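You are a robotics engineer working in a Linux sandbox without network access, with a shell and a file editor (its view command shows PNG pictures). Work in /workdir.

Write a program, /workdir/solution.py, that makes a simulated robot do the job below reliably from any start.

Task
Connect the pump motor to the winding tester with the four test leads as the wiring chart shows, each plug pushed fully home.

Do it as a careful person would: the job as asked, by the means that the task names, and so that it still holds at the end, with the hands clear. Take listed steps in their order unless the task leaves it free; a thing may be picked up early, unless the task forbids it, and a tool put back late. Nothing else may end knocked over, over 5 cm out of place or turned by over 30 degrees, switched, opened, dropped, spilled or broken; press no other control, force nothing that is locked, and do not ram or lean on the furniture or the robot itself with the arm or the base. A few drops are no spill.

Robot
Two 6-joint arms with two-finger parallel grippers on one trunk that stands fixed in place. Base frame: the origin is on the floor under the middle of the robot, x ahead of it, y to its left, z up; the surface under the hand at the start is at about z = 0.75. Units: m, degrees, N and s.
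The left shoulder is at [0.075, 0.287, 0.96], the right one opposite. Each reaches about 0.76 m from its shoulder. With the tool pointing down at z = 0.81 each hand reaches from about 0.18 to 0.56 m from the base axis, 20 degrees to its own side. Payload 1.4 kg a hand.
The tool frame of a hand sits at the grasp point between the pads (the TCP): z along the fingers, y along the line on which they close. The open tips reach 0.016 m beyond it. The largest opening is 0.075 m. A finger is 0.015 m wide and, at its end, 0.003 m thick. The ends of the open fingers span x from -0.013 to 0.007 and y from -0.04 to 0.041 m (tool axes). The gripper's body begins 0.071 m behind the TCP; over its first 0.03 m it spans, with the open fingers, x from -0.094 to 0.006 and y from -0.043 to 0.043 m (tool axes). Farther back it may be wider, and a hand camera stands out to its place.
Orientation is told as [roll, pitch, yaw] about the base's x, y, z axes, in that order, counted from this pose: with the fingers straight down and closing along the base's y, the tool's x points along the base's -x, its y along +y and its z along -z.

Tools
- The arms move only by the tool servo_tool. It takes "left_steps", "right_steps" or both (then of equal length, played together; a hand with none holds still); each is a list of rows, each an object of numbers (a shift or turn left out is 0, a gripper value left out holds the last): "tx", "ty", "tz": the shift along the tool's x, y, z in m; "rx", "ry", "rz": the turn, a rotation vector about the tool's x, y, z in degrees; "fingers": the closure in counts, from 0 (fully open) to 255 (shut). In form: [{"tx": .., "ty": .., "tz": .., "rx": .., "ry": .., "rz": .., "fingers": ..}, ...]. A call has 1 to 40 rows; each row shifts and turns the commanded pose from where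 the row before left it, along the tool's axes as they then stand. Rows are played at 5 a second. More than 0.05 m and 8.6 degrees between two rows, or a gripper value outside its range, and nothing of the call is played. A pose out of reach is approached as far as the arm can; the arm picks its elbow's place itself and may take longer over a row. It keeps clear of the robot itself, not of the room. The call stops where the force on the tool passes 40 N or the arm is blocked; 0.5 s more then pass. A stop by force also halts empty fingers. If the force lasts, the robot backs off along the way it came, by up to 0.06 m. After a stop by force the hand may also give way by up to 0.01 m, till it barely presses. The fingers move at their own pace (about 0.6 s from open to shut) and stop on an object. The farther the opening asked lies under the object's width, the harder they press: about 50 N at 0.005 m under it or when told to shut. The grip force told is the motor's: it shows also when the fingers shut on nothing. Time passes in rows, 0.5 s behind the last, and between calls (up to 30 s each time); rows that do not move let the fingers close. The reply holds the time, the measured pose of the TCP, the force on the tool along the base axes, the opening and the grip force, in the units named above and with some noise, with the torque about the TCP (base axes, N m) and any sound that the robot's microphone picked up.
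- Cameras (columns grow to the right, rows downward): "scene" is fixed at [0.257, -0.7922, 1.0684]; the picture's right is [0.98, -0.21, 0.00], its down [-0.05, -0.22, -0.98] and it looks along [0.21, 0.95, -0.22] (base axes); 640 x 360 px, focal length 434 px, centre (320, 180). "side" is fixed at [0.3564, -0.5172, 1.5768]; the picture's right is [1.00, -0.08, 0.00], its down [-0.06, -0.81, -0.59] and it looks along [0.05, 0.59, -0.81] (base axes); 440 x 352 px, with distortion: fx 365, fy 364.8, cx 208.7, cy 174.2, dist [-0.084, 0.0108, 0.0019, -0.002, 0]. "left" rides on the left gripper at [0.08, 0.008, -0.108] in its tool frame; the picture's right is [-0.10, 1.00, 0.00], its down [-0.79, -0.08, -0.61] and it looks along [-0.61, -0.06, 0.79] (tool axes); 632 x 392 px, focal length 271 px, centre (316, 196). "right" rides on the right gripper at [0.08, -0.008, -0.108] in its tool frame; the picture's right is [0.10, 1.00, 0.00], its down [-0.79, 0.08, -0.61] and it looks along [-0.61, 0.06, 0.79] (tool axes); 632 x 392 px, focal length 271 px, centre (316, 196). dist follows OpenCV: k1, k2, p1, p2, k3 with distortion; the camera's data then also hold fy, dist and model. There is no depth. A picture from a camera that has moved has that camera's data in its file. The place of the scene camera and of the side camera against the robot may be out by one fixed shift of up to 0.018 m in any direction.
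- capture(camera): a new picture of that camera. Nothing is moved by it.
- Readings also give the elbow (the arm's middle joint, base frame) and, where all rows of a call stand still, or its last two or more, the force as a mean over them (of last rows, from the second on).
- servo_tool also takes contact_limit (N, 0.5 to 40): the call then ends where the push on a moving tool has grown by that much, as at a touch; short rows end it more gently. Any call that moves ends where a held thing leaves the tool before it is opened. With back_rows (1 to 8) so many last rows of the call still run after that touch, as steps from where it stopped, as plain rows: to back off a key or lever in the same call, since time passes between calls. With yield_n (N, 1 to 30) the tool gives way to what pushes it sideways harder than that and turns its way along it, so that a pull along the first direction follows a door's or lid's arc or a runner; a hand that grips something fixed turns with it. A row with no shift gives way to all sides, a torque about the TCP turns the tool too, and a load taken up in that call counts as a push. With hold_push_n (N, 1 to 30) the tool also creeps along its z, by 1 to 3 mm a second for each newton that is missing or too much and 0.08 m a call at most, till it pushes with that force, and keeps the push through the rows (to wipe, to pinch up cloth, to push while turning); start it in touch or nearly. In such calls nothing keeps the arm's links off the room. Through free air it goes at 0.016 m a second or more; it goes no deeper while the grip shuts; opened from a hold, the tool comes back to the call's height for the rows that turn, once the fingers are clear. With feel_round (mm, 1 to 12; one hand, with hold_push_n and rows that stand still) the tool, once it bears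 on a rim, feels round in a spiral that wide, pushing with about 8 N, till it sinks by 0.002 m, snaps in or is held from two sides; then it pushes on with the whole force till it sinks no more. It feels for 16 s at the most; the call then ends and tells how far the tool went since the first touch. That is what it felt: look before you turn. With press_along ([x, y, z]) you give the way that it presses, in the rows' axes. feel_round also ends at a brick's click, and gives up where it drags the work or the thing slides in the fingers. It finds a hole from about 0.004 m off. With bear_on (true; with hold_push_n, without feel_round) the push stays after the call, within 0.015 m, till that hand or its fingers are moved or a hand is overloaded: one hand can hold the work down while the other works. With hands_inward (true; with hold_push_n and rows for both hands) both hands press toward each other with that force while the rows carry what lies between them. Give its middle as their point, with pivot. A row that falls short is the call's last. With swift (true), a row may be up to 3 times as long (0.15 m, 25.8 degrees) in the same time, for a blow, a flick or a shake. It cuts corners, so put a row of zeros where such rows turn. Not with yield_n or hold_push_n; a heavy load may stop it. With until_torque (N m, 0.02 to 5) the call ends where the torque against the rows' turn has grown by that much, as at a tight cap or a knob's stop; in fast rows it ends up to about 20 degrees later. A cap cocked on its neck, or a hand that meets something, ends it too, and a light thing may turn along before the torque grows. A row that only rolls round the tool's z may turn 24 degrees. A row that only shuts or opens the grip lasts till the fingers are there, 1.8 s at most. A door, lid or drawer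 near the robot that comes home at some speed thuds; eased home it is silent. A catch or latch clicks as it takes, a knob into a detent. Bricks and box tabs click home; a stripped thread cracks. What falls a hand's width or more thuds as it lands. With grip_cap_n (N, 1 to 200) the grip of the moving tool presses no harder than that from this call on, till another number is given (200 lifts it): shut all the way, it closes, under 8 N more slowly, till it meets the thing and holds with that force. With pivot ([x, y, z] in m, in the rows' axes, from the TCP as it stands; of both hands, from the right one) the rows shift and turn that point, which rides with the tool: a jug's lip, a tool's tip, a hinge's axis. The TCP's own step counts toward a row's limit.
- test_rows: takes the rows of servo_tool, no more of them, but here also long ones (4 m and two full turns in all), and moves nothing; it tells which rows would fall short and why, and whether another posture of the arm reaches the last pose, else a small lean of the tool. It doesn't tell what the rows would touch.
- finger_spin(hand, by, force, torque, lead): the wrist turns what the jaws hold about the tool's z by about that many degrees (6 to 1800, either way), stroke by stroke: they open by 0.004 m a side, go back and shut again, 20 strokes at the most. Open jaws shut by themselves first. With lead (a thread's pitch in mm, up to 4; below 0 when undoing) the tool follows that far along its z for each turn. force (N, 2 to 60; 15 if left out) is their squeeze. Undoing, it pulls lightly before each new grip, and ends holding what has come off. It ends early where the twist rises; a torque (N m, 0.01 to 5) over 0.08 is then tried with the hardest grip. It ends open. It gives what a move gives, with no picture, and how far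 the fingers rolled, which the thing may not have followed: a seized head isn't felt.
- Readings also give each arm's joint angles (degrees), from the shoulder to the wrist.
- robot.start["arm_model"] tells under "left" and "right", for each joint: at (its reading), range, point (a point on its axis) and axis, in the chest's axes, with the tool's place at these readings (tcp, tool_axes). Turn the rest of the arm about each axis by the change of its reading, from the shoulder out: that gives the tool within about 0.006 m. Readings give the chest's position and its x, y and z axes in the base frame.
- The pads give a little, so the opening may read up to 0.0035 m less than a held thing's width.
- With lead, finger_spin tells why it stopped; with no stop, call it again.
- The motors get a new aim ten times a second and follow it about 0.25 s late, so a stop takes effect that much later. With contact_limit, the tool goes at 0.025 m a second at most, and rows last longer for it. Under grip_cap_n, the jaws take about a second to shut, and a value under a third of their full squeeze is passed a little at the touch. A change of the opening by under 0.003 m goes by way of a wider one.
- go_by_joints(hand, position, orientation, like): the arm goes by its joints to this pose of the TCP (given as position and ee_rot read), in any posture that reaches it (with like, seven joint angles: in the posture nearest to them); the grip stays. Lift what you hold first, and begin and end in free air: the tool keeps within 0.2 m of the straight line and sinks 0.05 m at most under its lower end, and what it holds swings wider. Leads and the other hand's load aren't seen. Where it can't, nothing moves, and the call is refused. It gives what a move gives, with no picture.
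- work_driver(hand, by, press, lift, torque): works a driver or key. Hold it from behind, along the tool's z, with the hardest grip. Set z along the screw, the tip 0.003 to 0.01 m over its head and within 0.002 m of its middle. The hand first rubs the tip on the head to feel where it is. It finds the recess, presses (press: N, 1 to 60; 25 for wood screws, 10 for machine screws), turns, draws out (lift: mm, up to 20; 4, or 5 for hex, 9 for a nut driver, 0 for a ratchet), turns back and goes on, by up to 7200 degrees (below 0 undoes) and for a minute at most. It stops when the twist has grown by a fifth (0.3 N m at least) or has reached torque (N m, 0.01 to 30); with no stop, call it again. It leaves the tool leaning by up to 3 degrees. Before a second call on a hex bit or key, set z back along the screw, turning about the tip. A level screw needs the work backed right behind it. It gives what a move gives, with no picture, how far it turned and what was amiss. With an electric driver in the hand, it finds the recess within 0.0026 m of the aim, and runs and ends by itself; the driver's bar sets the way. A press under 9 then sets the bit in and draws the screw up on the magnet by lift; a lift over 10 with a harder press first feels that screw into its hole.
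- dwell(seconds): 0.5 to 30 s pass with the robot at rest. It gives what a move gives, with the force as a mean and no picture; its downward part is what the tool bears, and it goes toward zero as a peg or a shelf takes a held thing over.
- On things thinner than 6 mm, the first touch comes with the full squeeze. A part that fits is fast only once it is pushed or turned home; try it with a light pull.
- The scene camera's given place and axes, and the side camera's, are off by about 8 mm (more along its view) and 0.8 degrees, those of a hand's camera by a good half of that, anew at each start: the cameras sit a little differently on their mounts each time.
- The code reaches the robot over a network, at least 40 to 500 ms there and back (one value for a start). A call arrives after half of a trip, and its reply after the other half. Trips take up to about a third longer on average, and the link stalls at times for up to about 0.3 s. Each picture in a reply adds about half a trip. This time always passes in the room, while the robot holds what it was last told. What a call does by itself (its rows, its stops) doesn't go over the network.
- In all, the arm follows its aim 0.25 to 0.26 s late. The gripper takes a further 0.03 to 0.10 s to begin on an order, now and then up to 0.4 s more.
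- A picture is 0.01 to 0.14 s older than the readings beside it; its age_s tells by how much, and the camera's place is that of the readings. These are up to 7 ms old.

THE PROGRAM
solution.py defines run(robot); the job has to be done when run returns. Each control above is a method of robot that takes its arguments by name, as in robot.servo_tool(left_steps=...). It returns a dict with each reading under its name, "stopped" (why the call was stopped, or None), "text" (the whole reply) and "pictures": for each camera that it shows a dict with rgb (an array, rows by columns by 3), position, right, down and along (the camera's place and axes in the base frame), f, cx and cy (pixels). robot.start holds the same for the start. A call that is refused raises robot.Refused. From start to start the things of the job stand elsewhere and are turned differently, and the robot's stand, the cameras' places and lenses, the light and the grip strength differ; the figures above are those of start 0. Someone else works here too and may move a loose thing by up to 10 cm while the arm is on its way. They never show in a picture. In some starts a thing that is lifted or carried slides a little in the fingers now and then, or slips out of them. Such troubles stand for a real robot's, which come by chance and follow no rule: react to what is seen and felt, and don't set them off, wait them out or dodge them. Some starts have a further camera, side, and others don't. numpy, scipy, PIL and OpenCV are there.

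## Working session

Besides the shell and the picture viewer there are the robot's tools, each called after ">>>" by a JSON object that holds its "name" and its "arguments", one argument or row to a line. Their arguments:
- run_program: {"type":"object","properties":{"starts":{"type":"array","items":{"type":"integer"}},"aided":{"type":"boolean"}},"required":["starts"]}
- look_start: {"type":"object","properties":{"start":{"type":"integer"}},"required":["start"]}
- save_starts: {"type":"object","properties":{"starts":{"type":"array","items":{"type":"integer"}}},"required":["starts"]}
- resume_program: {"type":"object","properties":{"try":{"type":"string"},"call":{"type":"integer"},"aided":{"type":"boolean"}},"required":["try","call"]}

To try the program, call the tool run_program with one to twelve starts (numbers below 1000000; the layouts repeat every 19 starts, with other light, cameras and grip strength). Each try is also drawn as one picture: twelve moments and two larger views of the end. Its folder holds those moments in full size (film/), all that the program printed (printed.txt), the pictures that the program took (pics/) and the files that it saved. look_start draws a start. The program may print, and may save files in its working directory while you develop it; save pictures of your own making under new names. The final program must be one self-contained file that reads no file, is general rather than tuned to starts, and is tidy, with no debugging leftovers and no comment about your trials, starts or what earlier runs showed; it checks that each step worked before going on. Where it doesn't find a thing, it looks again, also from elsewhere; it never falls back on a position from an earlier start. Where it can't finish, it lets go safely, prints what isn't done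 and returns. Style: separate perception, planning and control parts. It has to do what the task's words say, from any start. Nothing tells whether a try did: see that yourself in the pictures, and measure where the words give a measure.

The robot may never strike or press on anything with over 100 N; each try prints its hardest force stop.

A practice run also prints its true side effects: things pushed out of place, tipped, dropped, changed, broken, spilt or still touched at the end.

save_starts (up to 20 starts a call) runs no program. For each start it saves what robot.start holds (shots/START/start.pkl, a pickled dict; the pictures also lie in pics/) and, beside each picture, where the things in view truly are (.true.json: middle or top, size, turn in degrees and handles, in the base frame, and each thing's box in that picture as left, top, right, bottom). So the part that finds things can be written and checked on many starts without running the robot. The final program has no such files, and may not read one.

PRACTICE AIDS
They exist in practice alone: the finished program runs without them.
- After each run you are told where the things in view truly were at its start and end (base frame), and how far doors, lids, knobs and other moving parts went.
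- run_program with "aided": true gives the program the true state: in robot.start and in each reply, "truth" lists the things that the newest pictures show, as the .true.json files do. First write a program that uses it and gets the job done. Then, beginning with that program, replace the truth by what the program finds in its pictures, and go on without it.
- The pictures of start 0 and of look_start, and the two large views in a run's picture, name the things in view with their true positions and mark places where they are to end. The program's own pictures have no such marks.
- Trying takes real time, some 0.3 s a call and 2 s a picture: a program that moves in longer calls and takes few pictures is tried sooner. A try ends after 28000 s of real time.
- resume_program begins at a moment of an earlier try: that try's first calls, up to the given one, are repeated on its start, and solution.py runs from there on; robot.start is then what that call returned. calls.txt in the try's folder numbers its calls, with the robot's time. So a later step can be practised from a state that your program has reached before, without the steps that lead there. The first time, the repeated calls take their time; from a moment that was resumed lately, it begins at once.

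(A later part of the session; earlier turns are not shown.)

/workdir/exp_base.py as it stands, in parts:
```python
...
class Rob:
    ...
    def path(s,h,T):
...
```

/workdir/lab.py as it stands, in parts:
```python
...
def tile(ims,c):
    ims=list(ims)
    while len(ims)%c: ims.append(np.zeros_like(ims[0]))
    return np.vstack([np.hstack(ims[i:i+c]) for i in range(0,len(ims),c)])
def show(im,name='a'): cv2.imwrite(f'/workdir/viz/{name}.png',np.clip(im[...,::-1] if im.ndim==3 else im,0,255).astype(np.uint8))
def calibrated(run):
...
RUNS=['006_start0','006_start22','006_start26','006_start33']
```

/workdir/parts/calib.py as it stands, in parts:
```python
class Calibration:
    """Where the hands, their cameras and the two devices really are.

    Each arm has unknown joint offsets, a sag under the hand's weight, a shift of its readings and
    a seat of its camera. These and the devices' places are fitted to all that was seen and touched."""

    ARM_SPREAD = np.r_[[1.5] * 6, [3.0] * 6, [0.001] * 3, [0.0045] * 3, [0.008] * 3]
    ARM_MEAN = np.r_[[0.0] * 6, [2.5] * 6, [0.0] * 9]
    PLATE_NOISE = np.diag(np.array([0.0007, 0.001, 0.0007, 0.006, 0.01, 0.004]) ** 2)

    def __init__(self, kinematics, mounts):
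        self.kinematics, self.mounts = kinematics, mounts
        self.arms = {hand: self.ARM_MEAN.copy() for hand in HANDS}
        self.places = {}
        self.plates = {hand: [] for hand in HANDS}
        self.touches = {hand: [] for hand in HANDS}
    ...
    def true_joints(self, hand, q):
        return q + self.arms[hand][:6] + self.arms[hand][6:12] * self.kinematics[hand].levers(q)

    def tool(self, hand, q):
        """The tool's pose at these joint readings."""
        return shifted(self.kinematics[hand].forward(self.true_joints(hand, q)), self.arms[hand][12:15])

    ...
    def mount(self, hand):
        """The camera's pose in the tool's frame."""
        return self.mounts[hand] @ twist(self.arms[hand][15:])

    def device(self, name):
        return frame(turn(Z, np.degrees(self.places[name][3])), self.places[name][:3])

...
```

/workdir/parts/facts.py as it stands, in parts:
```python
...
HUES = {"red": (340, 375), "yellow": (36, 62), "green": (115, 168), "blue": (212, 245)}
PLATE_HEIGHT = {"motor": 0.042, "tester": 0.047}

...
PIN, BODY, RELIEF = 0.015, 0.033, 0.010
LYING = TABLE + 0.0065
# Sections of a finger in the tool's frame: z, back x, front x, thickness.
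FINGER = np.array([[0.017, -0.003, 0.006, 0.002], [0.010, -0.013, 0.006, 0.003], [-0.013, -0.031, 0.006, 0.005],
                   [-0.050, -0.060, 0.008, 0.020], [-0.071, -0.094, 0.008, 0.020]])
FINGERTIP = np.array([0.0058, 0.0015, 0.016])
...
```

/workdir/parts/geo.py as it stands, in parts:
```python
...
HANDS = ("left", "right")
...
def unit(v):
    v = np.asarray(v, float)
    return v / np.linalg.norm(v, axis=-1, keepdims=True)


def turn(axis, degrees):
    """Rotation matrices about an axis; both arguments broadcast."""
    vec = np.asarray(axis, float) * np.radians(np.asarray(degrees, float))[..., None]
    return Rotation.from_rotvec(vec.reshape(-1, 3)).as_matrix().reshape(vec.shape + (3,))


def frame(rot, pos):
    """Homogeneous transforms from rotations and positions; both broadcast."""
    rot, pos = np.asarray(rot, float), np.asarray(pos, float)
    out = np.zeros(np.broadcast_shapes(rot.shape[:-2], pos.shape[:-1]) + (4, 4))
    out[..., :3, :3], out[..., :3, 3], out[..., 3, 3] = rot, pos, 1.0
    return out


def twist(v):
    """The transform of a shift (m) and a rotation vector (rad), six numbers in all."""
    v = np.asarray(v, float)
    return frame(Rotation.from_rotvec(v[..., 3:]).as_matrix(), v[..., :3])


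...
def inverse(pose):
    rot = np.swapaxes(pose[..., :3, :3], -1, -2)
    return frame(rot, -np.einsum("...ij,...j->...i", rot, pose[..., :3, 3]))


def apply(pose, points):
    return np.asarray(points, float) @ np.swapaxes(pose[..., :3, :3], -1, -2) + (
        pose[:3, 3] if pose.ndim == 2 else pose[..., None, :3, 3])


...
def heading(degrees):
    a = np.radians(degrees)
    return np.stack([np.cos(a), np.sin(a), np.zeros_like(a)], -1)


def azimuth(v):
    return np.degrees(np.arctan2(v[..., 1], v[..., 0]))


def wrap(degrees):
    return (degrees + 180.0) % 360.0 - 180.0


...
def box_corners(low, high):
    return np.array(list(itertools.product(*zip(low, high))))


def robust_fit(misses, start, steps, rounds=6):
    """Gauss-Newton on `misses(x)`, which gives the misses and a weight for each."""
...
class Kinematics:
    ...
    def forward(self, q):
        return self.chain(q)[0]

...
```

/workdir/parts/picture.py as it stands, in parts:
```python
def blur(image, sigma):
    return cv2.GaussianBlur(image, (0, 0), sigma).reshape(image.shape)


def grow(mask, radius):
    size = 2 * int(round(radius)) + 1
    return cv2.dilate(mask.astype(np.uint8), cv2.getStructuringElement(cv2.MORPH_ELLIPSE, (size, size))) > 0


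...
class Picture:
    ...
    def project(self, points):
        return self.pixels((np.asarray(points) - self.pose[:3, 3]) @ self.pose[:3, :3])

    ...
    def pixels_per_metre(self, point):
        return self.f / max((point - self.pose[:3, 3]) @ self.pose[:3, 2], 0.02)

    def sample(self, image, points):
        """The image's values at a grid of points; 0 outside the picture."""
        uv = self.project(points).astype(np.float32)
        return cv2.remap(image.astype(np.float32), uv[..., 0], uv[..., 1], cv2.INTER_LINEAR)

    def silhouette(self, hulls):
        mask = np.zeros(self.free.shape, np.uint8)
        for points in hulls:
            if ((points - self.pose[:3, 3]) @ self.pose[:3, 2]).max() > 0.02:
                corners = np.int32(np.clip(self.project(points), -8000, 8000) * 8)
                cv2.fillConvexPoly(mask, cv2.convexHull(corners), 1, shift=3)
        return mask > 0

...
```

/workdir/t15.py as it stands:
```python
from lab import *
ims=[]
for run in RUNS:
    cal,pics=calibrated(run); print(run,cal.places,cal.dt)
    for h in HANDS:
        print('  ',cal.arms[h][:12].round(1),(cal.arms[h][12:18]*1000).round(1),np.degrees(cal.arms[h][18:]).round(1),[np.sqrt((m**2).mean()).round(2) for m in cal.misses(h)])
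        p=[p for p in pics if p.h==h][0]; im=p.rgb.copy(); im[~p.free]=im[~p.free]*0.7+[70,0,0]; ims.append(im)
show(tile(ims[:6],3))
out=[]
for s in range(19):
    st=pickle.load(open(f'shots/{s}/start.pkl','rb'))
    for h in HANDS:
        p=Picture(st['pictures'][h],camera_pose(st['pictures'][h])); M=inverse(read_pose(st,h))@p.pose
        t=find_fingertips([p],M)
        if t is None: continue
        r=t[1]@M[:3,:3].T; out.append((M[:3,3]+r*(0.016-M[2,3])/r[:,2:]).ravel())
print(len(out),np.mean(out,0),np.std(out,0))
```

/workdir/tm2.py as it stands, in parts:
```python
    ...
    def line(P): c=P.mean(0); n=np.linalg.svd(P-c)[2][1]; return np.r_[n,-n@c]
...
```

View /workdir/viz/a.png

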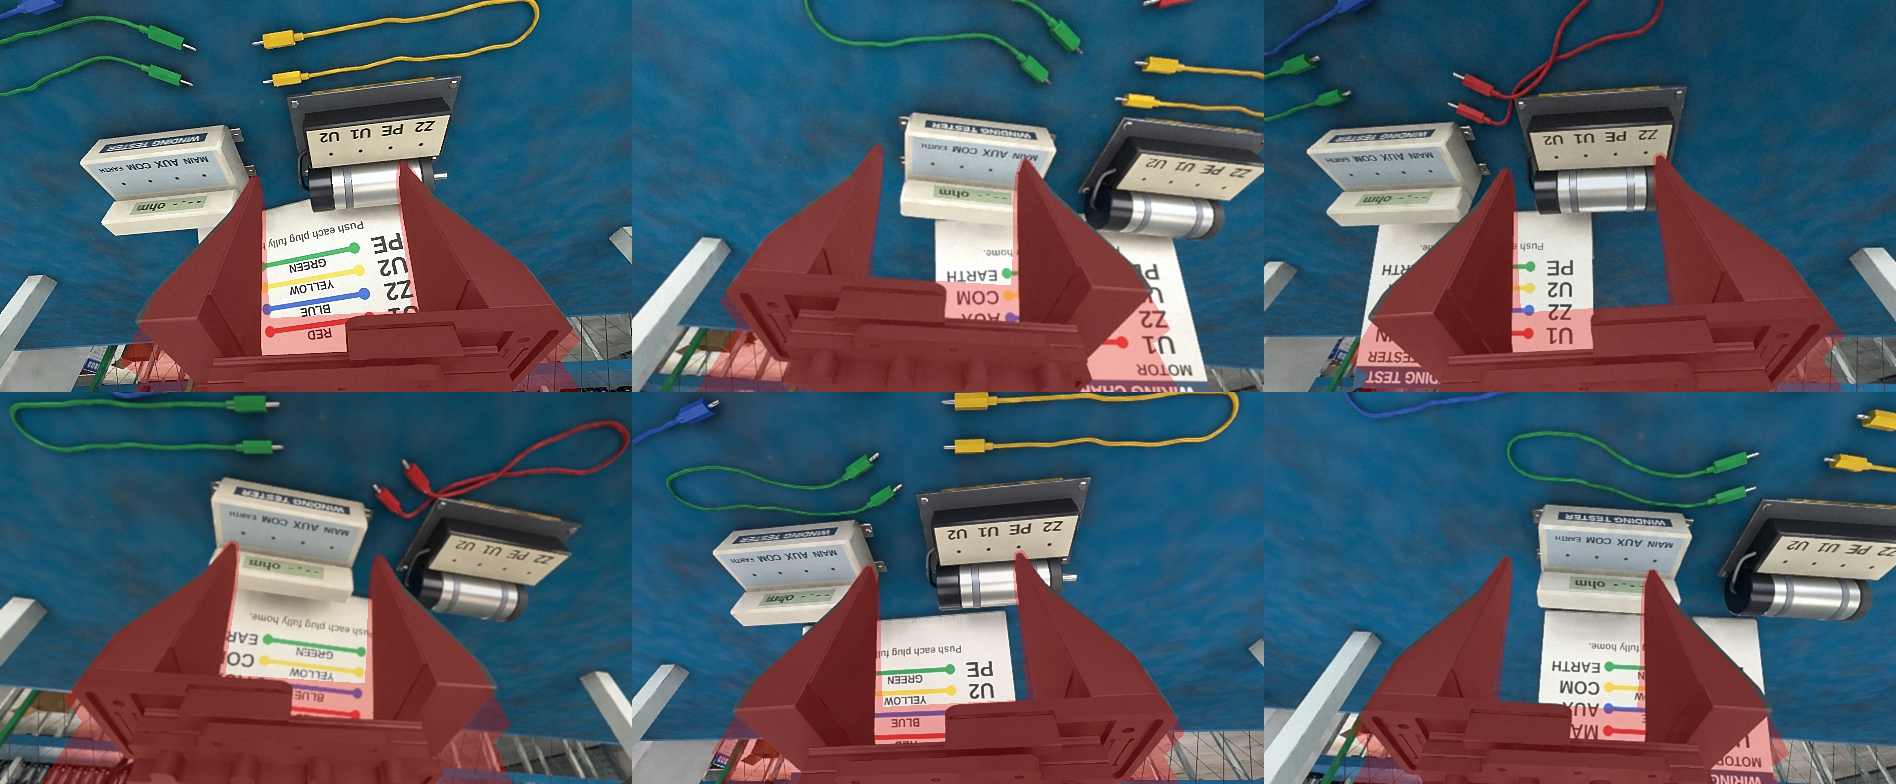

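```bash
cd /workdir; python - <<'E'
s=open('parts/facts.py').read()
s=s.replace("[[0.017, -0.003, 0.006, 0.002], [0.010, -0.013, 0.006, 0.003], [-0.013, -0.031, 0.006, 0.005],","[[0.0165, -0.003, 0.006, 0.003], [0.010, -0.013, 0.006, 0.004], [-0.013, -0.031, 0.006, 0.0065],")
s=s.replace("[-0.050, -0.060, 0.008, 0.020], [-0.071, -0.094, 0.008, 0.020]]","[-0.050, -0.060, 0.008, 0.022], [-0.071, -0.094, 0.008, 0.022]]")
s=s.replace('"motor": 0.042, "tester": 0.047','"motor": 0.041, "tester": 0.047')
open('parts/facts.py','w').write(s)
s=open('parts/calib.py').read()
s=s.replace("ARM_SPREAD = np.r_[[1.5] * 6, [3.0] * 6,","ARM_SPREAD = np.r_[[1.6] * 6, [2.0] * 6,").replace("ARM_MEAN = np.r_[[0.0] * 6, [2.5] * 6, [0.0] * 9]","ARM_MEAN = np.r_[[0.0] * 6, 0.0, 0.9, 3.3, 4.5, 8.5, 4.5, [0.0] * 9]")
open('parts/calib.py','w').write(s)
E
cat > parts/plugs.py <<'E'


def prism(radius, sides, front, back):
    ring = heading(np.arange(sides) * 360.0 / sides) * radius
    return np.vstack([ring + Z * front, ring + Z * back])


PLUG_HULLS = [prism(0.0075, 6, 0.0, -BODY), prism(0.004, 8, -BODY, -BODY - RELIEF),
              prism(0.0021, 6, -BODY - RELIEF, -BODY - RELIEF - 0.008)]
LYING_SPREAD = np.array([0.01, 0.0015, 0.01, 0.04, 0.3, 0.15])


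def lying_plug(face, degrees):
    """The pose of a plug that lies on one of its flats with its pin pointing this way; its y is up."""
    along = heading(degrees)
    return frame(np.array([np.cross(Z, along), Z, along]).T, face)


def plug_middle(plug):
    return apply(plug, [0.0, 0.0, -BODY / 2])


class Outline:
    """The edge of one colour in a picture, around the place where a plug is expected."""

    def __init__(self, picture, colour, plug):
        self.picture, self.mask = picture, picture.masks[colour]
        self.scale = picture.pixels_per_metre(plug_middle(plug))
        near = picture.silhouette([apply(plug, prism(0.02, 8, 0.012, -BODY - RELIEF - 0.008))])
        self.unknown = ~picture.free | grow(np.any([m for c, m in picture.masks.items() if c != colour], 0), 2)
        self.unknown[[0, -1]] = self.unknown[:, [0, -1]] = True
        slope = -np.dstack(np.gradient(blur(self.mask.astype(np.float32), 1.5))[::-1])
        points, normals, cut = [], [], []
        for du, dv in ((1, 0), (-1, 0), (0, 1), (0, -1)):
            v, u = np.nonzero((self.mask & near & ~np.roll(self.mask, (-dv, -du), (0, 1)))[1:-1, 1:-1])
            v, u = v + 1, u + 1
            points.append(np.c_[u + du / 2, v + dv / 2])
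            normals.append(slope[v, u] + slope[v + dv, u + du] + [1e-3 * du, 1e-3 * dv])
            cut.append(self.unknown[v + dv, u + du])
        self.points, self.normals, self.cut = np.vstack(points), unit(np.vstack(normals)), np.concatenate(cut)

    def misses(self, plug, swell):
        """How far (m) each edge point lies outside the plug's silhouette. Where something may hide
        the rest of the plug, lying inside is no miss."""
        distances = []
        for hull in PLUG_HULLS:
            pixels = self.picture.project(apply(plug, hull))
            corners = pixels[cv2.convexHull(pixels.astype(np.float32), returnPoints=False)[:, 0]]
            edges = np.roll(corners, -1, 0) - corners
            outward = unit(edges[:, ::-1] * [1, -1] + 1e-9)
            beyond = self.points @ outward.T - np.sum(corners * outward, 1)
            facing = (self.normals @ outward.T > -0.5) | self.cut[:, None]
            distances.append(np.where(facing, beyond, -1e3).max(1))
        miss = (np.min(distances, 0) - swell) / self.scale
        return np.where(self.cut, np.maximum(miss, 0), miss)

    def agreement(self, plug):
        """The visible share of the plug's body, and how well the colour fills it and no more (at best 1)."""
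        body = self.picture.silhouette([apply(plug, prism(0.0066, 12, -0.0005, -BODY))])
        whole = 2 * 0.0066 * BODY * self.scale ** 2
        inside = body & (self.mask | ~self.unknown)
        around = self.picture.silhouette([apply(plug, prism(0.012, 12, 0.005, -BODY + 0.004))])
        around &= ~grow(self.picture.silhouette([apply(plug, PLUG_HULLS[0])]), 1 + 0.001 * self.scale) & ~self.unknown
        fill = (self.mask & inside).sum() / max(inside.sum(), 1)
        spill = (self.mask & around).sum() / max(around.sum(), 1)
        return inside.sum() / max(body.sum(), 0.4 * whole), fill - spill


def fit_plug(pictures, colour, guess, spread):
    """Fits the plug's silhouette to its colour in the pictures; `spread` tells how far it may be
    from the guess along and about its own axes. Returns its pose and the agreement with each picture."""
    outlines = [Outline(picture, colour, guess) for picture in pictures]
    spread = np.r_[spread, [0.5] * len(outlines)]
    pivot = frame(np.eye(3), [0.0, 0.0, -BODY / 2])

    def pose(x):
        return guess @ pivot @ twist(x[:6]) @ inverse(pivot)

    def misses(x):
        found = np.concatenate([outline.misses(pose(x), swell) for outline, swell in zip(outlines, x[6:])])
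        return np.r_[x / spread, found / 0.0012], np.r_[np.ones(len(x)), 1 / (1 + (found / gate) ** 2) ** 2]

    x = np.zeros(len(spread))
    for gate in (0.008, 0.004, 0.002, 0.001):
        x = robust_fit(misses, x, np.r_[[1e-5] * 3, [1e-3] * 3, [0.01] * len(outlines)], rounds=3)
    return pose(x), np.array([outline.agreement(pose(x)) for outline in outlines])


def find_plugs(picture, colour, low, high):
    """The plugs of this colour that lie on the table between two corners (x, y), each with a score."""
    cell = 0.0015
    x, y = np.meshgrid(np.arange(low[0], high[0], cell), np.arange(low[1], high[1], cell), indexing="ij")
    table = np.dstack([x, y, np.full_like(x, LYING)])
    mask = picture.sample(picture.masks[colour], table)
    metal = picture.sample((picture.saturation < 0.45) & picture.free, table)
    thick = np.argwhere(ndimage.distance_transform_edt(mask > 0.5) * cell > 0.0052)[:4000]
    turns = np.arange(0, 360, 10)

    def mean(image, along, across):
        offsets = np.array([[a, b, 0.0] for a in along for b in across]) / cell
        at = thick[:, None, None] + np.einsum("tij,nj->tni", turn(Z, turns), offsets)[..., :2]
        return ndimage.map_coordinates(image, np.moveaxis(at, -1, 0), order=0).mean(-1)

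    score = (mean(mask, (-0.014, -0.007, 0.007, 0.014), (-0.0045, 0.0045))
             - 0.7 * mean(mask, (0.022, 0.027), (-0.004, 0, 0.004))
             - 0.5 * mean(mask, (-0.023, -0.01, 0.01), (-0.012, 0.012))
             + 0.3 * mean(mask, (-0.021, -0.025, -0.03), (0,))
             + 0.3 * mean(metal, (0.021, 0.024, 0.027), (0,)))
    found = []
    while score.size and score.max() > 0.85:
        i, t = np.unravel_index(score.argmax(), score.shape)
        guess = lying_plug(table[tuple(thick[i])] + heading(turns[t]) * BODY / 2, turns[t])
        plug, [(visible, agreement)] = fit_plug([picture], colour, guess, LYING_SPREAD)
        if visible > 0.6 and agreement > 0.65:
            found.append((plug, visible * agreement * score[i, t]))
        offset = (thick - thick[i]) * cell @ turn(Z, turns[t])[:2, :2]
        score[(np.abs(offset) < [0.026, 0.011]).all(1)] = 0
    return found
E
cat > t16.py <<'E'
from lab import *
def true_plugs(truth):
    for t in truth:
        if t['name'].endswith('plug'):
            d=heading(t['yaw']+90); yield t['name'].split()[0],np.array(t['centre'])+0.009*d,t['yaw']+90
if __name__=='__main__':
  for run in RUNS:
    cal,pics=calibrated(run); E=[];fp=0;t0=time.time();miss=0
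    T={}
    for p in pics:
        for c,f,a in true_plugs(p.truth): T[(c,tuple(f.round(2)))]=(c,f,a)
    for j,p in enumerate(pics):
        for c in HUES:
            for plug,sc in find_plugs(p,c,(0.2,-0.5),(0.62,0.5)):
                m=min((t for t in T.values() if t[0]==c),key=lambda t:np.linalg.norm(t[1]-plug[:3,3]))
                e=np.r_[(plug[:3,3]-m[1])*1000,wrap(azimuth(plug[:3,2])-m[2]),np.degrees(plug[2,2]),sc,np.linalg.norm(p.pose[:3,3]-m[1])]
                if np.abs(e[:4]).max()>15: print('  bad',j,c,plug[:3,3],e.round(2))
                else: E.append(e)
    E=np.array(E); print(run,len(E),'mean',E.mean(0).round(2),'std',E.std(0).round(2),'min score',E[:,5].min().round(2),'t/pic',(time.time()-t0)/len(pics))
E
python t15.py | tail -13 | cut -c1-200; python t16.py
```

```text
006_start0 {'motor': array([ 0.5541,  0.1915,  0.7906, -0.018 ]), 'tester': array([ 0.5572, -0.1089,  0.7967, -0.018 ])} 0.0958104133605957
   [ 1.2 -0.4 -0.3 -1.9  0.6 -1.2  0.   1.6  3.2  4.3  9.5  4.5] [-0.1 -0.5  0.4 -5.1 -5.6  4.1] [-0.2 -0.   0.4] [np.float64(0.45), np.float64(0.6)]
   [-1.2  0.9 -1.5  1.7  0.1 -1.   0.   0.7  3.6  5.3  8.9  4.6] [ 0.1  0.5  0.3 -0.4  3.5  2.7] [-0.2 -0.4 -0.4] [np.float64(0.79), np.float64(0.41)]
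006_start22 {'motor': array([0.56  , 0.151 , 0.7903, 0.0092]), 'tester': array([ 0.5711, -0.1496,  0.7968,  0.01  ])} 0.09430932998657227
   [-1.2  0.9 -1.2 -1.4 -2.   0.7  0.   0.5  2.4  5.1 10.4  4.5] [ 0.1 -0.8  0.7 -1.8 -2.1  8.9] [ 0.2 -0.1  0.6] [np.float64(0.57), np.float64(0.53)]
   [ 0.5  0.6 -1.7 -2.6  1.  -4.5  0.   0.7  3.6  4.7 10.3  4.5] [-0.1  0.8  0.2  4.3  1.5  2. ] [-0.   0.3 -0.6] [np.float64(0.8), np.float64(0.48)]
006_start26 {'motor': array([0.5515, 0.2002, 0.7905, 0.0015]), 'tester': array([ 0.5607, -0.0999,  0.7967,  0.0028])} 0.09595465660095215
   [-0.7  0.2 -0.6 -0.3 -1.7 -1.1  0.   1.3  2.2  5.1 10.1  4.5] [ 0.   0.5  0.5  2.7 -4.6  5.7] [ 0.2 -0.4  0.1] [np.float64(0.53), np.float64(0.48)]
   [ 0.3  0.8 -1.6  0.2  1.6  2.5  0.   0.3  4.   5.9 10.7  4.5] [-0.  -0.5  0.3  1.2 -8.2  0.5] [-0.6 -0.3 -0.2] [np.float64(0.78), np.float64(0.81)]
006_start33 {'motor': array([0.5516, 0.2539, 0.7909, 0.0054]), 'tester': array([ 0.5624, -0.0459,  0.7962,  0.0058])} 0.0944666862487793
   [ 0.5  0.8 -0.5 -0.1  2.  -4.3  0.   0.1  1.5  3.9 11.2  4.5] [-0.  -1.5  0.5  2.6 -1.7  2.2] [0.4 0.3 0.7] [np.float64(0.72), np.float64(0.78)]
   [ 0.3  0.6 -1.5 -0.8  0.5 -1.9  0.   0.9  4.   5.4  9.8  4.6] [ 0.   1.5  0.5 -2.8 -4.4  6.7] [0.1 0.1 0.5] [np.float64(0.78), np.float64(1.08)]
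32 [ 0.0045 -0.0392  0.016   0.0047  0.0403  0.016 ] [0.0043 0.003  0.     0.0041 0.0034 0.    ]
  bad 18 red [0.322  0.0219 0.7569] [  5.25 -18.5   -0.11  -0.1    1.7    1.1    0.49]
  bad 18 yellow [0.4199 0.0601 0.7571] [  2.72 -18.87   1.08  -1.52   1.42   1.19   0.51]
  bad 18 yellow [0.4613 0.0649 0.7566] [  0.17 -15.08   0.65  -2.6   -0.92   1.29   0.5 ]
  bad 18 green [ 0.409  -0.0317  0.757 ] [  0.52 -18.45   0.99  -1.92   1.65   1.43   0.43]
  bad 18 green [ 0.446  -0.0529  0.7571] [ -0.49 -17.74   1.15  -1.58   1.72   1.45   0.4 ]
006_start0 82 mean [-0.61 -4.75  0.41 -1.06 -0.6   1.45  0.33] std [2.31 4.33 0.39 0.95 1.23 0.22 0.05] min score 0.63 t/pic 0.127858837445577
  bad 13 red [0.4915 0.0361 0.7569] [35.44 49.68  0.93 54.6   0.91  0.53  0.35]
  bad 18 red [ 0.5229 -0.0041  0.7571] [  29.77   33.42    1.09 -167.94    2.04    0.97    0.4 ]
  bad 18 blue [ 0.3364 -0.1024  0.7574] [ 15.87 -10.01   1.4    0.58   2.79   1.49   0.39]
006_start22 73 mean [ 9.51  1.88  0.5   1.16 -0.43  1.44  0.36] std [2.6  5.31 0.25 0.89 1.1  0.21 0.06] min score 0.71 t/pic 0.13563039302825927
  bad 18 red [0.3231 0.0265 0.7566] [  7.6  -17.54   0.56   0.2    0.38   1.08   0.49]
  bad 18 green [0.4772 0.0415 0.7569] [  1.04 -18.63   0.9    0.92   2.11   1.32   0.48]
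  bad 18 green [0.4386 0.0242 0.7567] [  2.42 -18.     0.73   0.15   1.43   1.29   0.47]
006_start26 82 mean [ 0.71 -0.16  0.42 -0.09 -0.63  1.45  0.33] std [2.58 4.18 0.28 0.63 0.96 0.15 0.05] min score 0.51 t/pic 0.13303328355153402
  bad 18 yellow [0.4441 0.1796 0.7563] [  10.17   22.4     0.3  -172.25   -0.75    0.89    0.57]
  bad 18 yellow [0.3987 0.1459 0.7571] [  7.7  -22.29   1.1    3.08   2.07   0.77   0.58]
  bad 18 blue [0.3733 0.0168 0.757 ] [  8.66 -15.18   0.99  -0.83   2.4    1.26   0.46]
  bad 18 blue [ 0.3307 -0.0217  0.7565] [ 12.13 -57.69   0.5  178.89  -1.71   0.84   0.48]
  bad 18 blue [ 0.3703 -0.0303  0.7558] [  5.64 -62.23  -0.18 178.76  -3.83   0.73   0.46]
006_start33 94 mean [ 1.58  2.35  0.44  0.27 -0.59  1.46  0.33] std [2.55 5.39 0.28 1.25 1.18 0.19 0.05] min score 0.83 t/pic 0.14317164421081544
```

```bash
cd /workdir; cat > t17.py <<'E'
from t16 import *
for run in RUNS[:2]:
    cal,pics=calibrated(run); T={}
    for p in pics:
        for c,f,a in true_plugs(p.truth): T[(c,tuple(f.round(2)))]=(c,f,a)
    for j,p in enumerate(pics):
        o=''
        for c in HUES:
            for plug,sc in find_plugs(p,c,(0.2,-0.5),(0.62,0.5)):
                m=min((t for t in T.values() if t[0]==c),key=lambda t:np.linalg.norm(t[1]-plug[:3,3]))
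                if sc>1.2: o+=f" {c[0]}{((plug[:2,3]-m[1][:2])*1000).round(0).astype(int)}"
        print(j,p.h[0],p.pose[:3,3].round(2),p.q.round(0).astype(int),o)
E
python t17.py
```

```text
0 l [0.32 0.14 1.08] [23 31 59 82 93 23]  y[-2 -6] y[-3 -7] g[-4 -3] g[-5 -3]
1 r [ 0.33 -0.16  1.09] [23 31 60 82 93 23]  y[ -2 -10] y[ -3 -11] g[-3 -8] g[-4 -8]
2 l [0.41 0.2  1.02] [11 47 49 77 78  9]  y[-2 -5] g[-3  0]
3 l [ 0.34 -0.02  0.97] [38 40 69 40 86 34] 
4 l [0.36 0.13 0.96] [18 23 94 35 95 33] 
5 l [0.42 0.16 1.07] [-1 23 90 52 66 73]  y[-1 -6]
6 l [0.47 0.12 1.02] [ 5 40 70 61 76 75] 
7 l [ 0.41 -0.09  1.05] [ 32  38  71  44  78 101]  r[ 1 -9] g[-1 -7] g[-2 -7]
8 l [0.46 0.04 1.06] [ 18  26  76  64  95 110]  y[ 2 -7] y[ 1 -8]
9 l [0.49 0.08 1.05] [ 10  33  72  65  83 105]  y[ 2 -7] y[ 1 -9]
10 l [ 0.35 -0.    1.  ] [ 33  26  80  61 114  81] 
11 l [ 0.34 -0.03  1.03] [30 27 91 28 73 76]  y[ -3 -10] y[ -4 -10] g[-3 -6] g[-5 -5]
12 l [0.37 0.22 0.95] [ 17  19 100  29  85  -8]  y[-4 -2] g[-3  2] g[-4  3]
13 l [0.45 0.2  1.03] [ 28  45  54  73 103 -43]  r[ 3 -1] r[4 0] y[ 1 -3] y[ 0 -4] g[-1 -1] b[0 5]
14 l [0.4  0.28 1.  ] [ 23   6 115  26  90 -63]  r[2 2] r[3 3] y[-2  0] y[0 0]
15 l [0.52 0.19 1.06] [  28   25   86   54  100 -108]  y[ 3 -5] y[ 1 -6] g[-1 -3] g[-2 -3] b[0 2]
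16 r [ 0.44 -0.06  0.96] [ 42  42  65  37  83 -33]  y[  0 -12] y[  2 -10]
17 r [ 0.42 -0.07  1.  ] [ 48  29  87  26  97 -55]  r[ 2 -6] r[ 2 -6] y[ 1 -8] y[-1 -9]
18 r [ 0.46 -0.37  0.98] [  0  28  80  60  56 -69]  y[  0 -15] g[  1 -18] g[  0 -18] b[  1 -11] b[  2 -10]
19 r [ 0.44 -0.19  1.06] [ 31  47  47  79 105 -38]  r[ 2 -9] r[ 3 -9] g[  1 -10] g[  0 -10] b[ 1 -5] b[ 0 -6]
20 r [0.36 0.01 0.95] [45 42 66 35 96 16] 
21 r [ 0.36 -0.    1.  ] [33 37 72 37 75 47]  y[-3 -8] g[-4 -2]
22 r [0.36 0.05 0.99] [37 37 76 33 82 68]  y[-4 -6] g[-5 -1] g[-4 -1]
23 r [0.37 0.06 1.05] [35 35 74 41 75 88]  r[ 1 -4] y[ 0 -6] y[-1 -7] g[-2 -3] g[-4 -3]
24 r [ 0.43 -0.07  1.02] [17 21 94 44 93 98]  b[-1 -3] b[ 0 -3]
25 r [0.39 0.01 1.01] [ 33  27  81  59 113 104]  b[ 0 -7] b[-1 -3]
26 r [ 0.4  -0.03  0.96] [ 30  43  63  64 116  72] 
27 r [ 0.43 -0.15  1.06] [ 7 38 64 68 74 61] 
28 r [ 0.46 -0.15  1.04] [ 4 40 69 63 68 74]  b[ 1 -5]
29 r [ 0.44 -0.13  1.08] [ 7 31 73 65 71 80]  b[ 0 -3] b[-1 -3]
0 l [0.34 0.15 1.08] [23 31 60 82 93 23]  r[7 2] r[6 3] g[10  5] g[7 6]
1 r [ 0.34 -0.15  1.09] [23 32 58 83 93 23]  r[ 8 -3] r[ 6 -3] g[10  0] g[8 0]
2 l [0.42 0.21 1.02] [11 47 47 78 79  9]  r[8 5] r[7 6] g[9 9] g[11 11]
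3 l [0.41 0.24 1.02] [-4 35 78 57 57 32] 
4 l [0.38 0.14 0.97] [19 23 94 36 95 33] 
5 l [ 0.36 -0.02  0.97] [39 40 67 40 86 34]  r[4 0] g[7 4]
6 l [0.43 0.18 1.07] [-1 23 89 52 66 73] 
7 l [ 0.36 -0.02  1.03] [31 27 90 28 72 76]  r[ 6 -1] r[6 1] g[8 4]
8 l [ 0.43 -0.07  1.06] [ 32  38  70  45  78 101]  y[ 9 -3] b[10 -1]
9 l [0.47 0.05 1.06] [ 19  27  75  65  95 111] 
10 l [0.51 0.1  1.06] [ 10  33  72  65  83 105] 
11 l [0.37 0.01 1.01] [ 33  26  79  61 114  81] 
12 l [0.38 0.22 0.95] [ 17  18 101  29  86  -8]  r[7 7] r[ 6 10] g[10 13] g[ 8 13]
13 l [0.45 0.2  1.03] [ 29  44  56  72 103 -42]  r[8 6] y[12  5] y[14  4] b[12  4]
14 l [0.41 0.28 1.  ] [ 23   6 115  26  90 -63]  r[ 7 11] y[11  8] y[13  6] g[10 10]
15 l [0.53 0.2  1.05] [  28   25   86   53  100 -108]  r[10  5] r[10  7] y[13  2] y[12  3] b[12  3]
16 r [ 0.45 -0.04  0.96] [ 42  43  65  37  83 -33] 
17 r [ 0.43 -0.05  1.  ] [ 48  30  86  26  97 -55] 
18 r [ 0.48 -0.37  0.98] [  0  28  80  59  56 -69]  r[ 12 -10] r[ 11 -10] y[10 -5] y[13 -6] b[ 16 -10] b[ 15 -10]
19 r [ 0.45 -0.17  1.06] [ 31  47  46  79 104 -39]  r[ 8 -4] y[10 -4] y[12 -4] b[13 -3] b[12 -4]
20 r [0.36 0.02 0.95] [45 42 67 34 96 16] 
21 r [0.36 0.01 0.99] [33 37 73 37 75 47]  r[6 1] r[5 2]
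22 r [0.35 0.06 1.  ] [36 37 76 33 81 68]  r[5 3] r[4 4]
23 r [0.37 0.08 1.05] [34 35 73 41 74 87]  r[7 1] y[10  0] g[9 5]
24 r [ 0.43 -0.06  1.03] [17 21 95 44 92 98]  g[12  3] g[9 4]
25 r [0.4  0.03 1.01] [ 33  27  80  59 112 104]  g[11  3] g[9 4]
26 r [ 0.41 -0.01  0.96] [ 30  43  63  64 116  72]  g[9 4]
27 r [ 0.43 -0.14  1.05] [ 7 37 65 67 74 61]  g[12  2] g[9 2]
28 r [ 0.46 -0.14  1.04] [ 4 40 69 63 68 75]  g[13  1] g[11  1]
29 r [ 0.44 -0.12  1.08] [ 7 31 73 64 71 80]  r[ 8 -2] g[12  2] g[10  2]
```

```bash
cd /workdir; cat > t18.py <<'E'
from t16 import *
for run in RUNS:
    cal,pics=calibrated(run); T={}; O=[]
    for p in pics:
        for c,f,a in true_plugs(p.truth): T[(c,tuple(f.round(2)))]=(c,f,a)
    for j,p in enumerate(pics):
        for c in HUES:
            for plug,sc in find_plugs(p,c,(0.2,-0.5),(0.62,0.5)):
                m=min((t for t in T.values() if t[0]==c),key=lambda t:np.linalg.norm(t[1]-plug[:3,3]))
                if sc>1.2: O.append((p.h,p.q,apply(inverse(p.pose),plug_middle(plug)),m[1]*[1,1,0]+[0,0,LYING],heading(m[2])))
    P0={h:list(cal.plates[h]) for h in HANDS}
    for mode in ((0,0),(1,0),(0,1),(1,1)):
        def res(x,raw=False):
            cal.arms=dict(zip(HANDS,x[:42].reshape(2,-1))); cal.places=dict(zip(('motor','tester'),x[42:50].reshape(2,4)))
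            sc,fs,al=1+x[50]*mode[0],1+x[51]*mode[1],x[52]
            for h in HANDS: cal.plates[h]=[(q,n,frame(C[:3,:3],C[:3,3]*sc*[1,1,fs]),w) for q,n,C,w in P0[h]]
            r=[(cal.arms[h]-cal.ARM_MEAN)/cal.ARM_SPREAD for h in HANDS]+[x[50:]/0.1]; pl=[];pg=[]
            for h in HANDS:
                pl+=list(cal.misses(h)); o=[t for t in O if t[0]==h]; q,c,f,d=[np.array([t[i] for t in o]) for i in (1,2,3,4)]
                s=apply(inverse(cal.tool(h,q)@cal.mount(h)),(f+d*(al-BODY/2))[:,None])[:,0]
                pg.append(np.cross(unit(s),unit(c*[1,1,fs])).ravel()/0.003)
            if raw: return np.concatenate(pl).std(),np.concatenate(pg).std()
            r=np.concatenate(r+pl+pg); return r,1/np.sqrt(1+(r/2)**2)
        x=np.r_[cal.arms['left'],cal.arms['right'],cal.places['motor'],cal.places['tester'],0,0,0]
        x=robust_fit(res,x,np.r_[cal.ARM_SPREAD,cal.ARM_SPREAD,[0.01]*11]*0.01,4)
        print(run,mode,np.round(res(x,True),2),x[42:50],x[50:])
        if mode==(0,0):
            for h in HANDS: print('    ',cal.arms[h][:12].round(1),(cal.arms[h][12:18]*1000).round(1),np.degrees(cal.arms[h][18:]).round(1))
E
python t18.py
```

```text
006_start0 (0, 0) [0.7  0.81] [ 0.5521  0.1994  0.7978 -0.0024  0.5597 -0.101   0.8039 -0.0026] [ 0.      0.     -0.0001]
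     [ 0.4 -1.6 -0.1 -1.3  0.7 -1.1  0.   2.6  2.4  5.3 10.3  4.7] [-2.2 -0.2  2.6 -5.  -5.4  4.3] [-0.2 -0.   0.3]
     [-0.4  0.6 -2.2  2.4  0.  -0.9  0.   0.5  4.2  7.3  9.5  4.6] [ 5.5  1.2  1.6 -0.5  3.7  2.4] [-0.3 -0.3 -0.6]
006_start0 (1, 0) [0.69 0.8 ] [ 0.5526  0.1999  0.7975 -0.0023  0.5603 -0.1013  0.8036 -0.0025] [ 0.0044  0.     -0.0003]
006_start0 (0, 1) [0.68 0.8 ] [ 0.5521  0.1994  0.7976 -0.0026  0.5598 -0.101   0.8037 -0.0024] [ 0.      0.007  -0.0001]
006_start0 (1, 1) [0.68 0.79] [ 0.5523  0.1996  0.7975 -0.0026  0.56   -0.1011  0.8036 -0.0024] [ 0.0017  0.0062 -0.0002]
006_start22 (0, 0) [0.76 0.63] [ 0.5523  0.1495  0.7969 -0.0008  0.5605 -0.1506  0.8031  0.0004] [ 0.      0.     -0.0003]
     [-0.6 -0.9 -0.2 -1.  -2.   0.7  0.   2.2  0.6  6.5 11.8  4.5] [-2.9  1.4  2.3 -1.8 -2.   8.7] [ 0.2 -0.1  0.6]
     [ 0.1 -0.9 -0.8 -2.1  1.  -4.3  0.   1.8  2.5  4.  14.8  4.6] [-8.3  4.2  1.5  4.4  1.6  1.7] [-0.1  0.2 -0.6]
006_start22 (1, 0) [0.75 0.62] [ 0.5524  0.1496  0.7968 -0.0009  0.5606 -0.1506  0.8031  0.0003] [ 0.0007  0.     -0.0003]
006_start22 (0, 1) [0.75 0.62] [ 0.5524  0.1495  0.7968 -0.001   0.5605 -0.1506  0.8031  0.0002] [ 0.      0.0023 -0.0003]
006_start22 (1, 1) [0.75 0.62] [ 0.5523  0.1495  0.7969 -0.001   0.5605 -0.1506  0.8031  0.0002] [-0.0005  0.0025 -0.0002]
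006_start26 (0, 0) [0.73 0.6 ] [ 0.5514  0.1997  0.7972 -0.0009  0.5598 -0.1003  0.8039  0.0005] [ 0.      0.     -0.0001]
     [-0.7 -0.6 -0.5  0.1 -1.7 -1.1  0.   1.9  1.5  6.4 12.4  4.7] [ 0.1  0.7  2.4  2.8 -4.3  5.8] [ 0.2 -0.4  0.2]
     [ 0.2  0.  -1.8  1.   1.5  2.7  0.   0.9  3.9  7.  11.   4.6] [ 0.7  0.2  2.5  1.1 -8.1  0.3] [-0.7 -0.3 -0.4]
006_start26 (1, 0) [0.72 0.59] [ 0.5519  0.2001  0.7969 -0.0011  0.5603 -0.1006  0.8036  0.0004] [ 0.0036  0.     -0.0002]
006_start26 (0, 1) [0.7 0.6] [ 0.5514  0.1998  0.797  -0.0012  0.5598 -0.1003  0.8037  0.0005] [ 0.      0.006  -0.0001]
006_start26 (1, 1) [0.7 0.6] [ 0.5517  0.1999  0.7969 -0.0012  0.56   -0.1004  0.8036  0.0005] [ 0.0016  0.0052 -0.0001]
006_start33 (0, 0) [0.87 0.64] [ 0.5511  0.2498  0.798  -0.0001  0.5601 -0.0498  0.804   0.0005] [ 0.      0.     -0.0005]
     [ 0.7  0.  -0.8  0.4  1.9 -4.3  0.   0.7  1.6  5.2 13.8  4.5] [-0.2 -3.6  2.4  2.5 -1.5  2. ] [0.4 0.3 0.8]
     [ 0.1 -0.7 -1.4  0.   0.5 -1.5  0.   1.8  3.8  6.9  9.7  4.6] [-0.   0.7  2.4 -3.1 -4.4  6.4] [-0.1  0.2  0.2]
006_start33 (1, 0) [0.84 0.63] [ 0.5518  0.2505  0.7974 -0.0004  0.5609 -0.0501  0.8035  0.0003] [ 0.0053  0.     -0.0006]
006_start33 (0, 1) [0.82 0.63] [ 0.5512  0.2498  0.7977 -0.0004  0.5601 -0.0499  0.8038  0.0006] [ 0.      0.0079 -0.0004]
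006_start33 (1, 1) [0.82 0.62] [ 0.5516  0.2502  0.7975 -0.0005  0.5605 -0.05    0.8036  0.0005] [ 0.0026  0.0068 -0.0005]
```

```bash
cd /workdir; sed -i 's/"motor": 0.041, "tester": 0.047/"motor": 0.0478, "tester": 0.054/' parts/facts.py; cat > t19.py <<'E'
from t16 import *
import lab
base=Calibration.ARM_SPREAD.copy()
for name,shift,tilt in (('1mm',0.001,1e-5),('4mm',0.004,1e-5),('4mm+tilt',0.004,0.006)):
    Calibration.ARM_SPREAD=np.r_[base,tilt,tilt]; Calibration.ARM_SPREAD[12:15]=shift
    Calibration.ARM_MEAN=np.r_[[0.0] * 6, 0.0, 1.5, 2.8, 6, 11.5, 5, [0.0] * 11]
    def tool(self,hand,q):
        a=self.arms[hand]; s=frame(np.eye(3),self.kinematics[hand].shoulder)
        return s@twist(np.r_[a[12:15],a[21:23],0])@inverse(s)@self.kinematics[hand].forward(self.true_joints(hand,q))
    Calibration.tool=tool; Calibration.mount=lambda self,hand: self.mounts[hand]@twist(self.arms[hand][15:21])
    for run in RUNS:
        cal,pics=calibrated(run); T={}; O=[]
        for p in pics:
            for c,f,a in true_plugs(p.truth): T[(c,tuple(f.round(2)))]=(c,f,a)
        for j,p in enumerate(pics):
            for c in HUES:
                for plug,sc in find_plugs(p,c,(0.2,-0.5),(0.62,0.5)):
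                    m=min((t for t in T.values() if t[0]==c),key=lambda t:np.linalg.norm(t[1]-plug[:3,3]))
                    if sc>1.2: O.append(np.r_[plug[:2,3],m[1][:2]])
        O=np.array(O); A=np.zeros((len(O),2,3)); A[:,0,0]=A[:,1,1]=1; A[:,0,2]=-O[:,1]; A[:,1,2]=O[:,0]-0.45; A=A.reshape(-1,3); b=(O[:,:2]-O[:,2:]).ravel()
        g=np.linalg.lstsq(A,b,rcond=None)[0]
        print(name,run,'gauge',g,'std',((b-A@g).reshape(-1,2).std(0)*1000).round(2),[np.sqrt((next(cal.misses(h))**2).mean()).round(2) for h in HANDS],[(cal.arms[h][12:15]*1000).round(1) for h in HANDS],[np.degrees(cal.arms[h][21:]).round(2) for h in HANDS])
E
python t19.py
```

```text
1mm 006_start0 gauge [-0.0021 -0.0066 -0.0175] std [1.03 1.31] [np.float64(0.52), np.float64(0.81)] [array([-0.1, -0.7,  1.2]), array([0.1, 0.7, 0.8])] [array([ 0., -0.]), array([-0., -0.])]
1mm 006_start22 gauge [ 0.0078 -0.0002  0.0101] std [1.01 1.31] [np.float64(0.64), np.float64(0.82)] [array([ 0.1, -0.9,  1.5]), array([-0.1,  0.9,  0.8])] [array([ 0., -0.]), array([-0., -0.])]
1mm 006_start26 gauge [-0.0003 -0.0002  0.0037] std [1.05 1.66] [np.float64(0.59), np.float64(0.79)] [array([0. , 0.3, 1.4]), array([-0. , -0.3,  0.8])] [array([ 0., -0.]), array([ 0., -0.])]
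1mm 006_start33 gauge [0.0007 0.003  0.005 ] std [1.25 2.13] [np.float64(0.75), np.float64(0.82)] [array([-0. , -1.7,  1.3]), array([0. , 1.7, 1. ])] [array([ 0., -0.]), array([-0., -0.])]
4mm 006_start0 gauge [-0.0015 -0.0052 -0.0128] std [0.82 1.44] [np.float64(0.46), np.float64(0.78)] [array([-1.2, -1. ,  6.6]), array([1.2, 1. , 5.5])] [array([ 0., -0.]), array([ 0., -0.])]
4mm 006_start22 gauge [ 0.0088 -0.0016  0.0071] std [0.86 1.45] [np.float64(0.56), np.float64(0.79)] [array([ 0.8, -1.4,  7.9]), array([-0.8,  1.4,  5.1])] [array([ 0., -0.]), array([-0., -0.])]
4mm 006_start26 gauge [-0.0001 -0.0008  0.0019] std [0.92 1.41] [np.float64(0.52), np.float64(0.77)] [array([0.5, 0.8, 7.4]), array([-0.5, -0.8,  5.8])] [array([ 0., -0.]), array([ 0., -0.])]
4mm 006_start33 gauge [0.0019 0.0036 0.0063] std [1.02 1.82] [np.float64(0.69), np.float64(0.75)] [array([-0. , -2.8,  6.5]), array([0. , 2.8, 6.9])] [array([ 0., -0.]), array([-0., -0.])]
4mm+tilt 006_start0 gauge [-0.001  -0.0046 -0.0124] std [0.88 1.5 ] [np.float64(0.44), np.float64(0.74)] [array([-1.1, -0.5,  6.4]), array([1.1, 0.5, 5. ])] [array([ 0.11, -0.14]), array([ 0.16, -0.5 ])]
4mm+tilt 006_start22 gauge [ 0.009  -0.0012  0.0066] std [0.85 1.29] [np.float64(0.51), np.float64(0.78)] [array([ 0.8, -1.3,  7.6]), array([-0.8,  1.3,  5. ])] [array([ 0.28, -0.06]), array([ 0.04, -0.12])]
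4mm+tilt 006_start26 gauge [ 0.0002 -0.0005  0.0018] std [0.86 1.35] [np.float64(0.47), np.float64(0.76)] [array([0.5, 0.9, 7.3]), array([-0.5, -0.9,  5.8])] [array([ 0.27, -0.06]), array([ 0.18, -0.11])]
4mm+tilt 006_start33 gauge [0.0021 0.0039 0.0064] std [1.01 1.72] [np.float64(0.69), np.float64(0.73)] [array([ 0. , -2.5,  6.4]), array([-0. ,  2.5,  6.6])] [array([ 0.04, -0.02]), array([ 0.13, -0.33])]
```

```bash
cd /workdir; python - <<'E'
s=open('parts/calib.py').read()
s=s.replace("[2.0] * 6, [0.001] * 3,","[2.0] * 6, [0.003] * 3,").replace("np.r_[[0.0] * 6, 0.0, 0.9, 3.3, 4.5, 8.5, 4.5, [0.0] * 9]","np.r_[[0.0] * 6, 0.0, 1.5, 2.8, 6.0, 11.5, 5.0, 0.0, 0.0, 0.006, [0.0] * 6]")
open('parts/calib.py','w').write(s)
E
cat > t20.py <<'E'
from lab import *
B={'motor':[((-0.042,-0.091,-0.048),(0.024,0.091,0)),((-0.07,-0.115,-0.048),(0.11,0.115,-0.04)),((0.024,-0.10,-0.048),(0.095,0.10,0.03))],
   'tester':[((-0.05,-0.095,-0.054),(0.07,0.095,0)),((0.028,-0.095,0),(0.07,0.095,0.035)),((-0.04,-0.115,-0.054),(0.06,0.115,-0.046))]}
exec(open('boxes.py').read()) if os.path.exists('boxes.py') else None
cal,pics=calibrated('006_start26'); ims=[]
for j in (2,12,14,3,16,18,24,27,13):
    p=pics[j]; im=cv2.resize(p.rgb,None,fx=1.5,fy=1.5,interpolation=cv2.INTER_CUBIC)
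    for n in B:
        for (lo,hi),col in zip(B[n],[(255,0,0),(0,255,0),(255,0,255),(255,255,0)]):
            c=p.project(apply(cal.device(n),box_corners(lo,hi)))*1.5+0.25
            for a in range(8):
                for b in (1,2,4):
                    if not a&b: cv2.line(im,tuple(np.int32(c[a])),tuple(np.int32(c[a|b])),col,1)
    ims.append(im[:400,150:790])
show(tile(ims,3))
E
python t20.py
```

```text
(no output)
```

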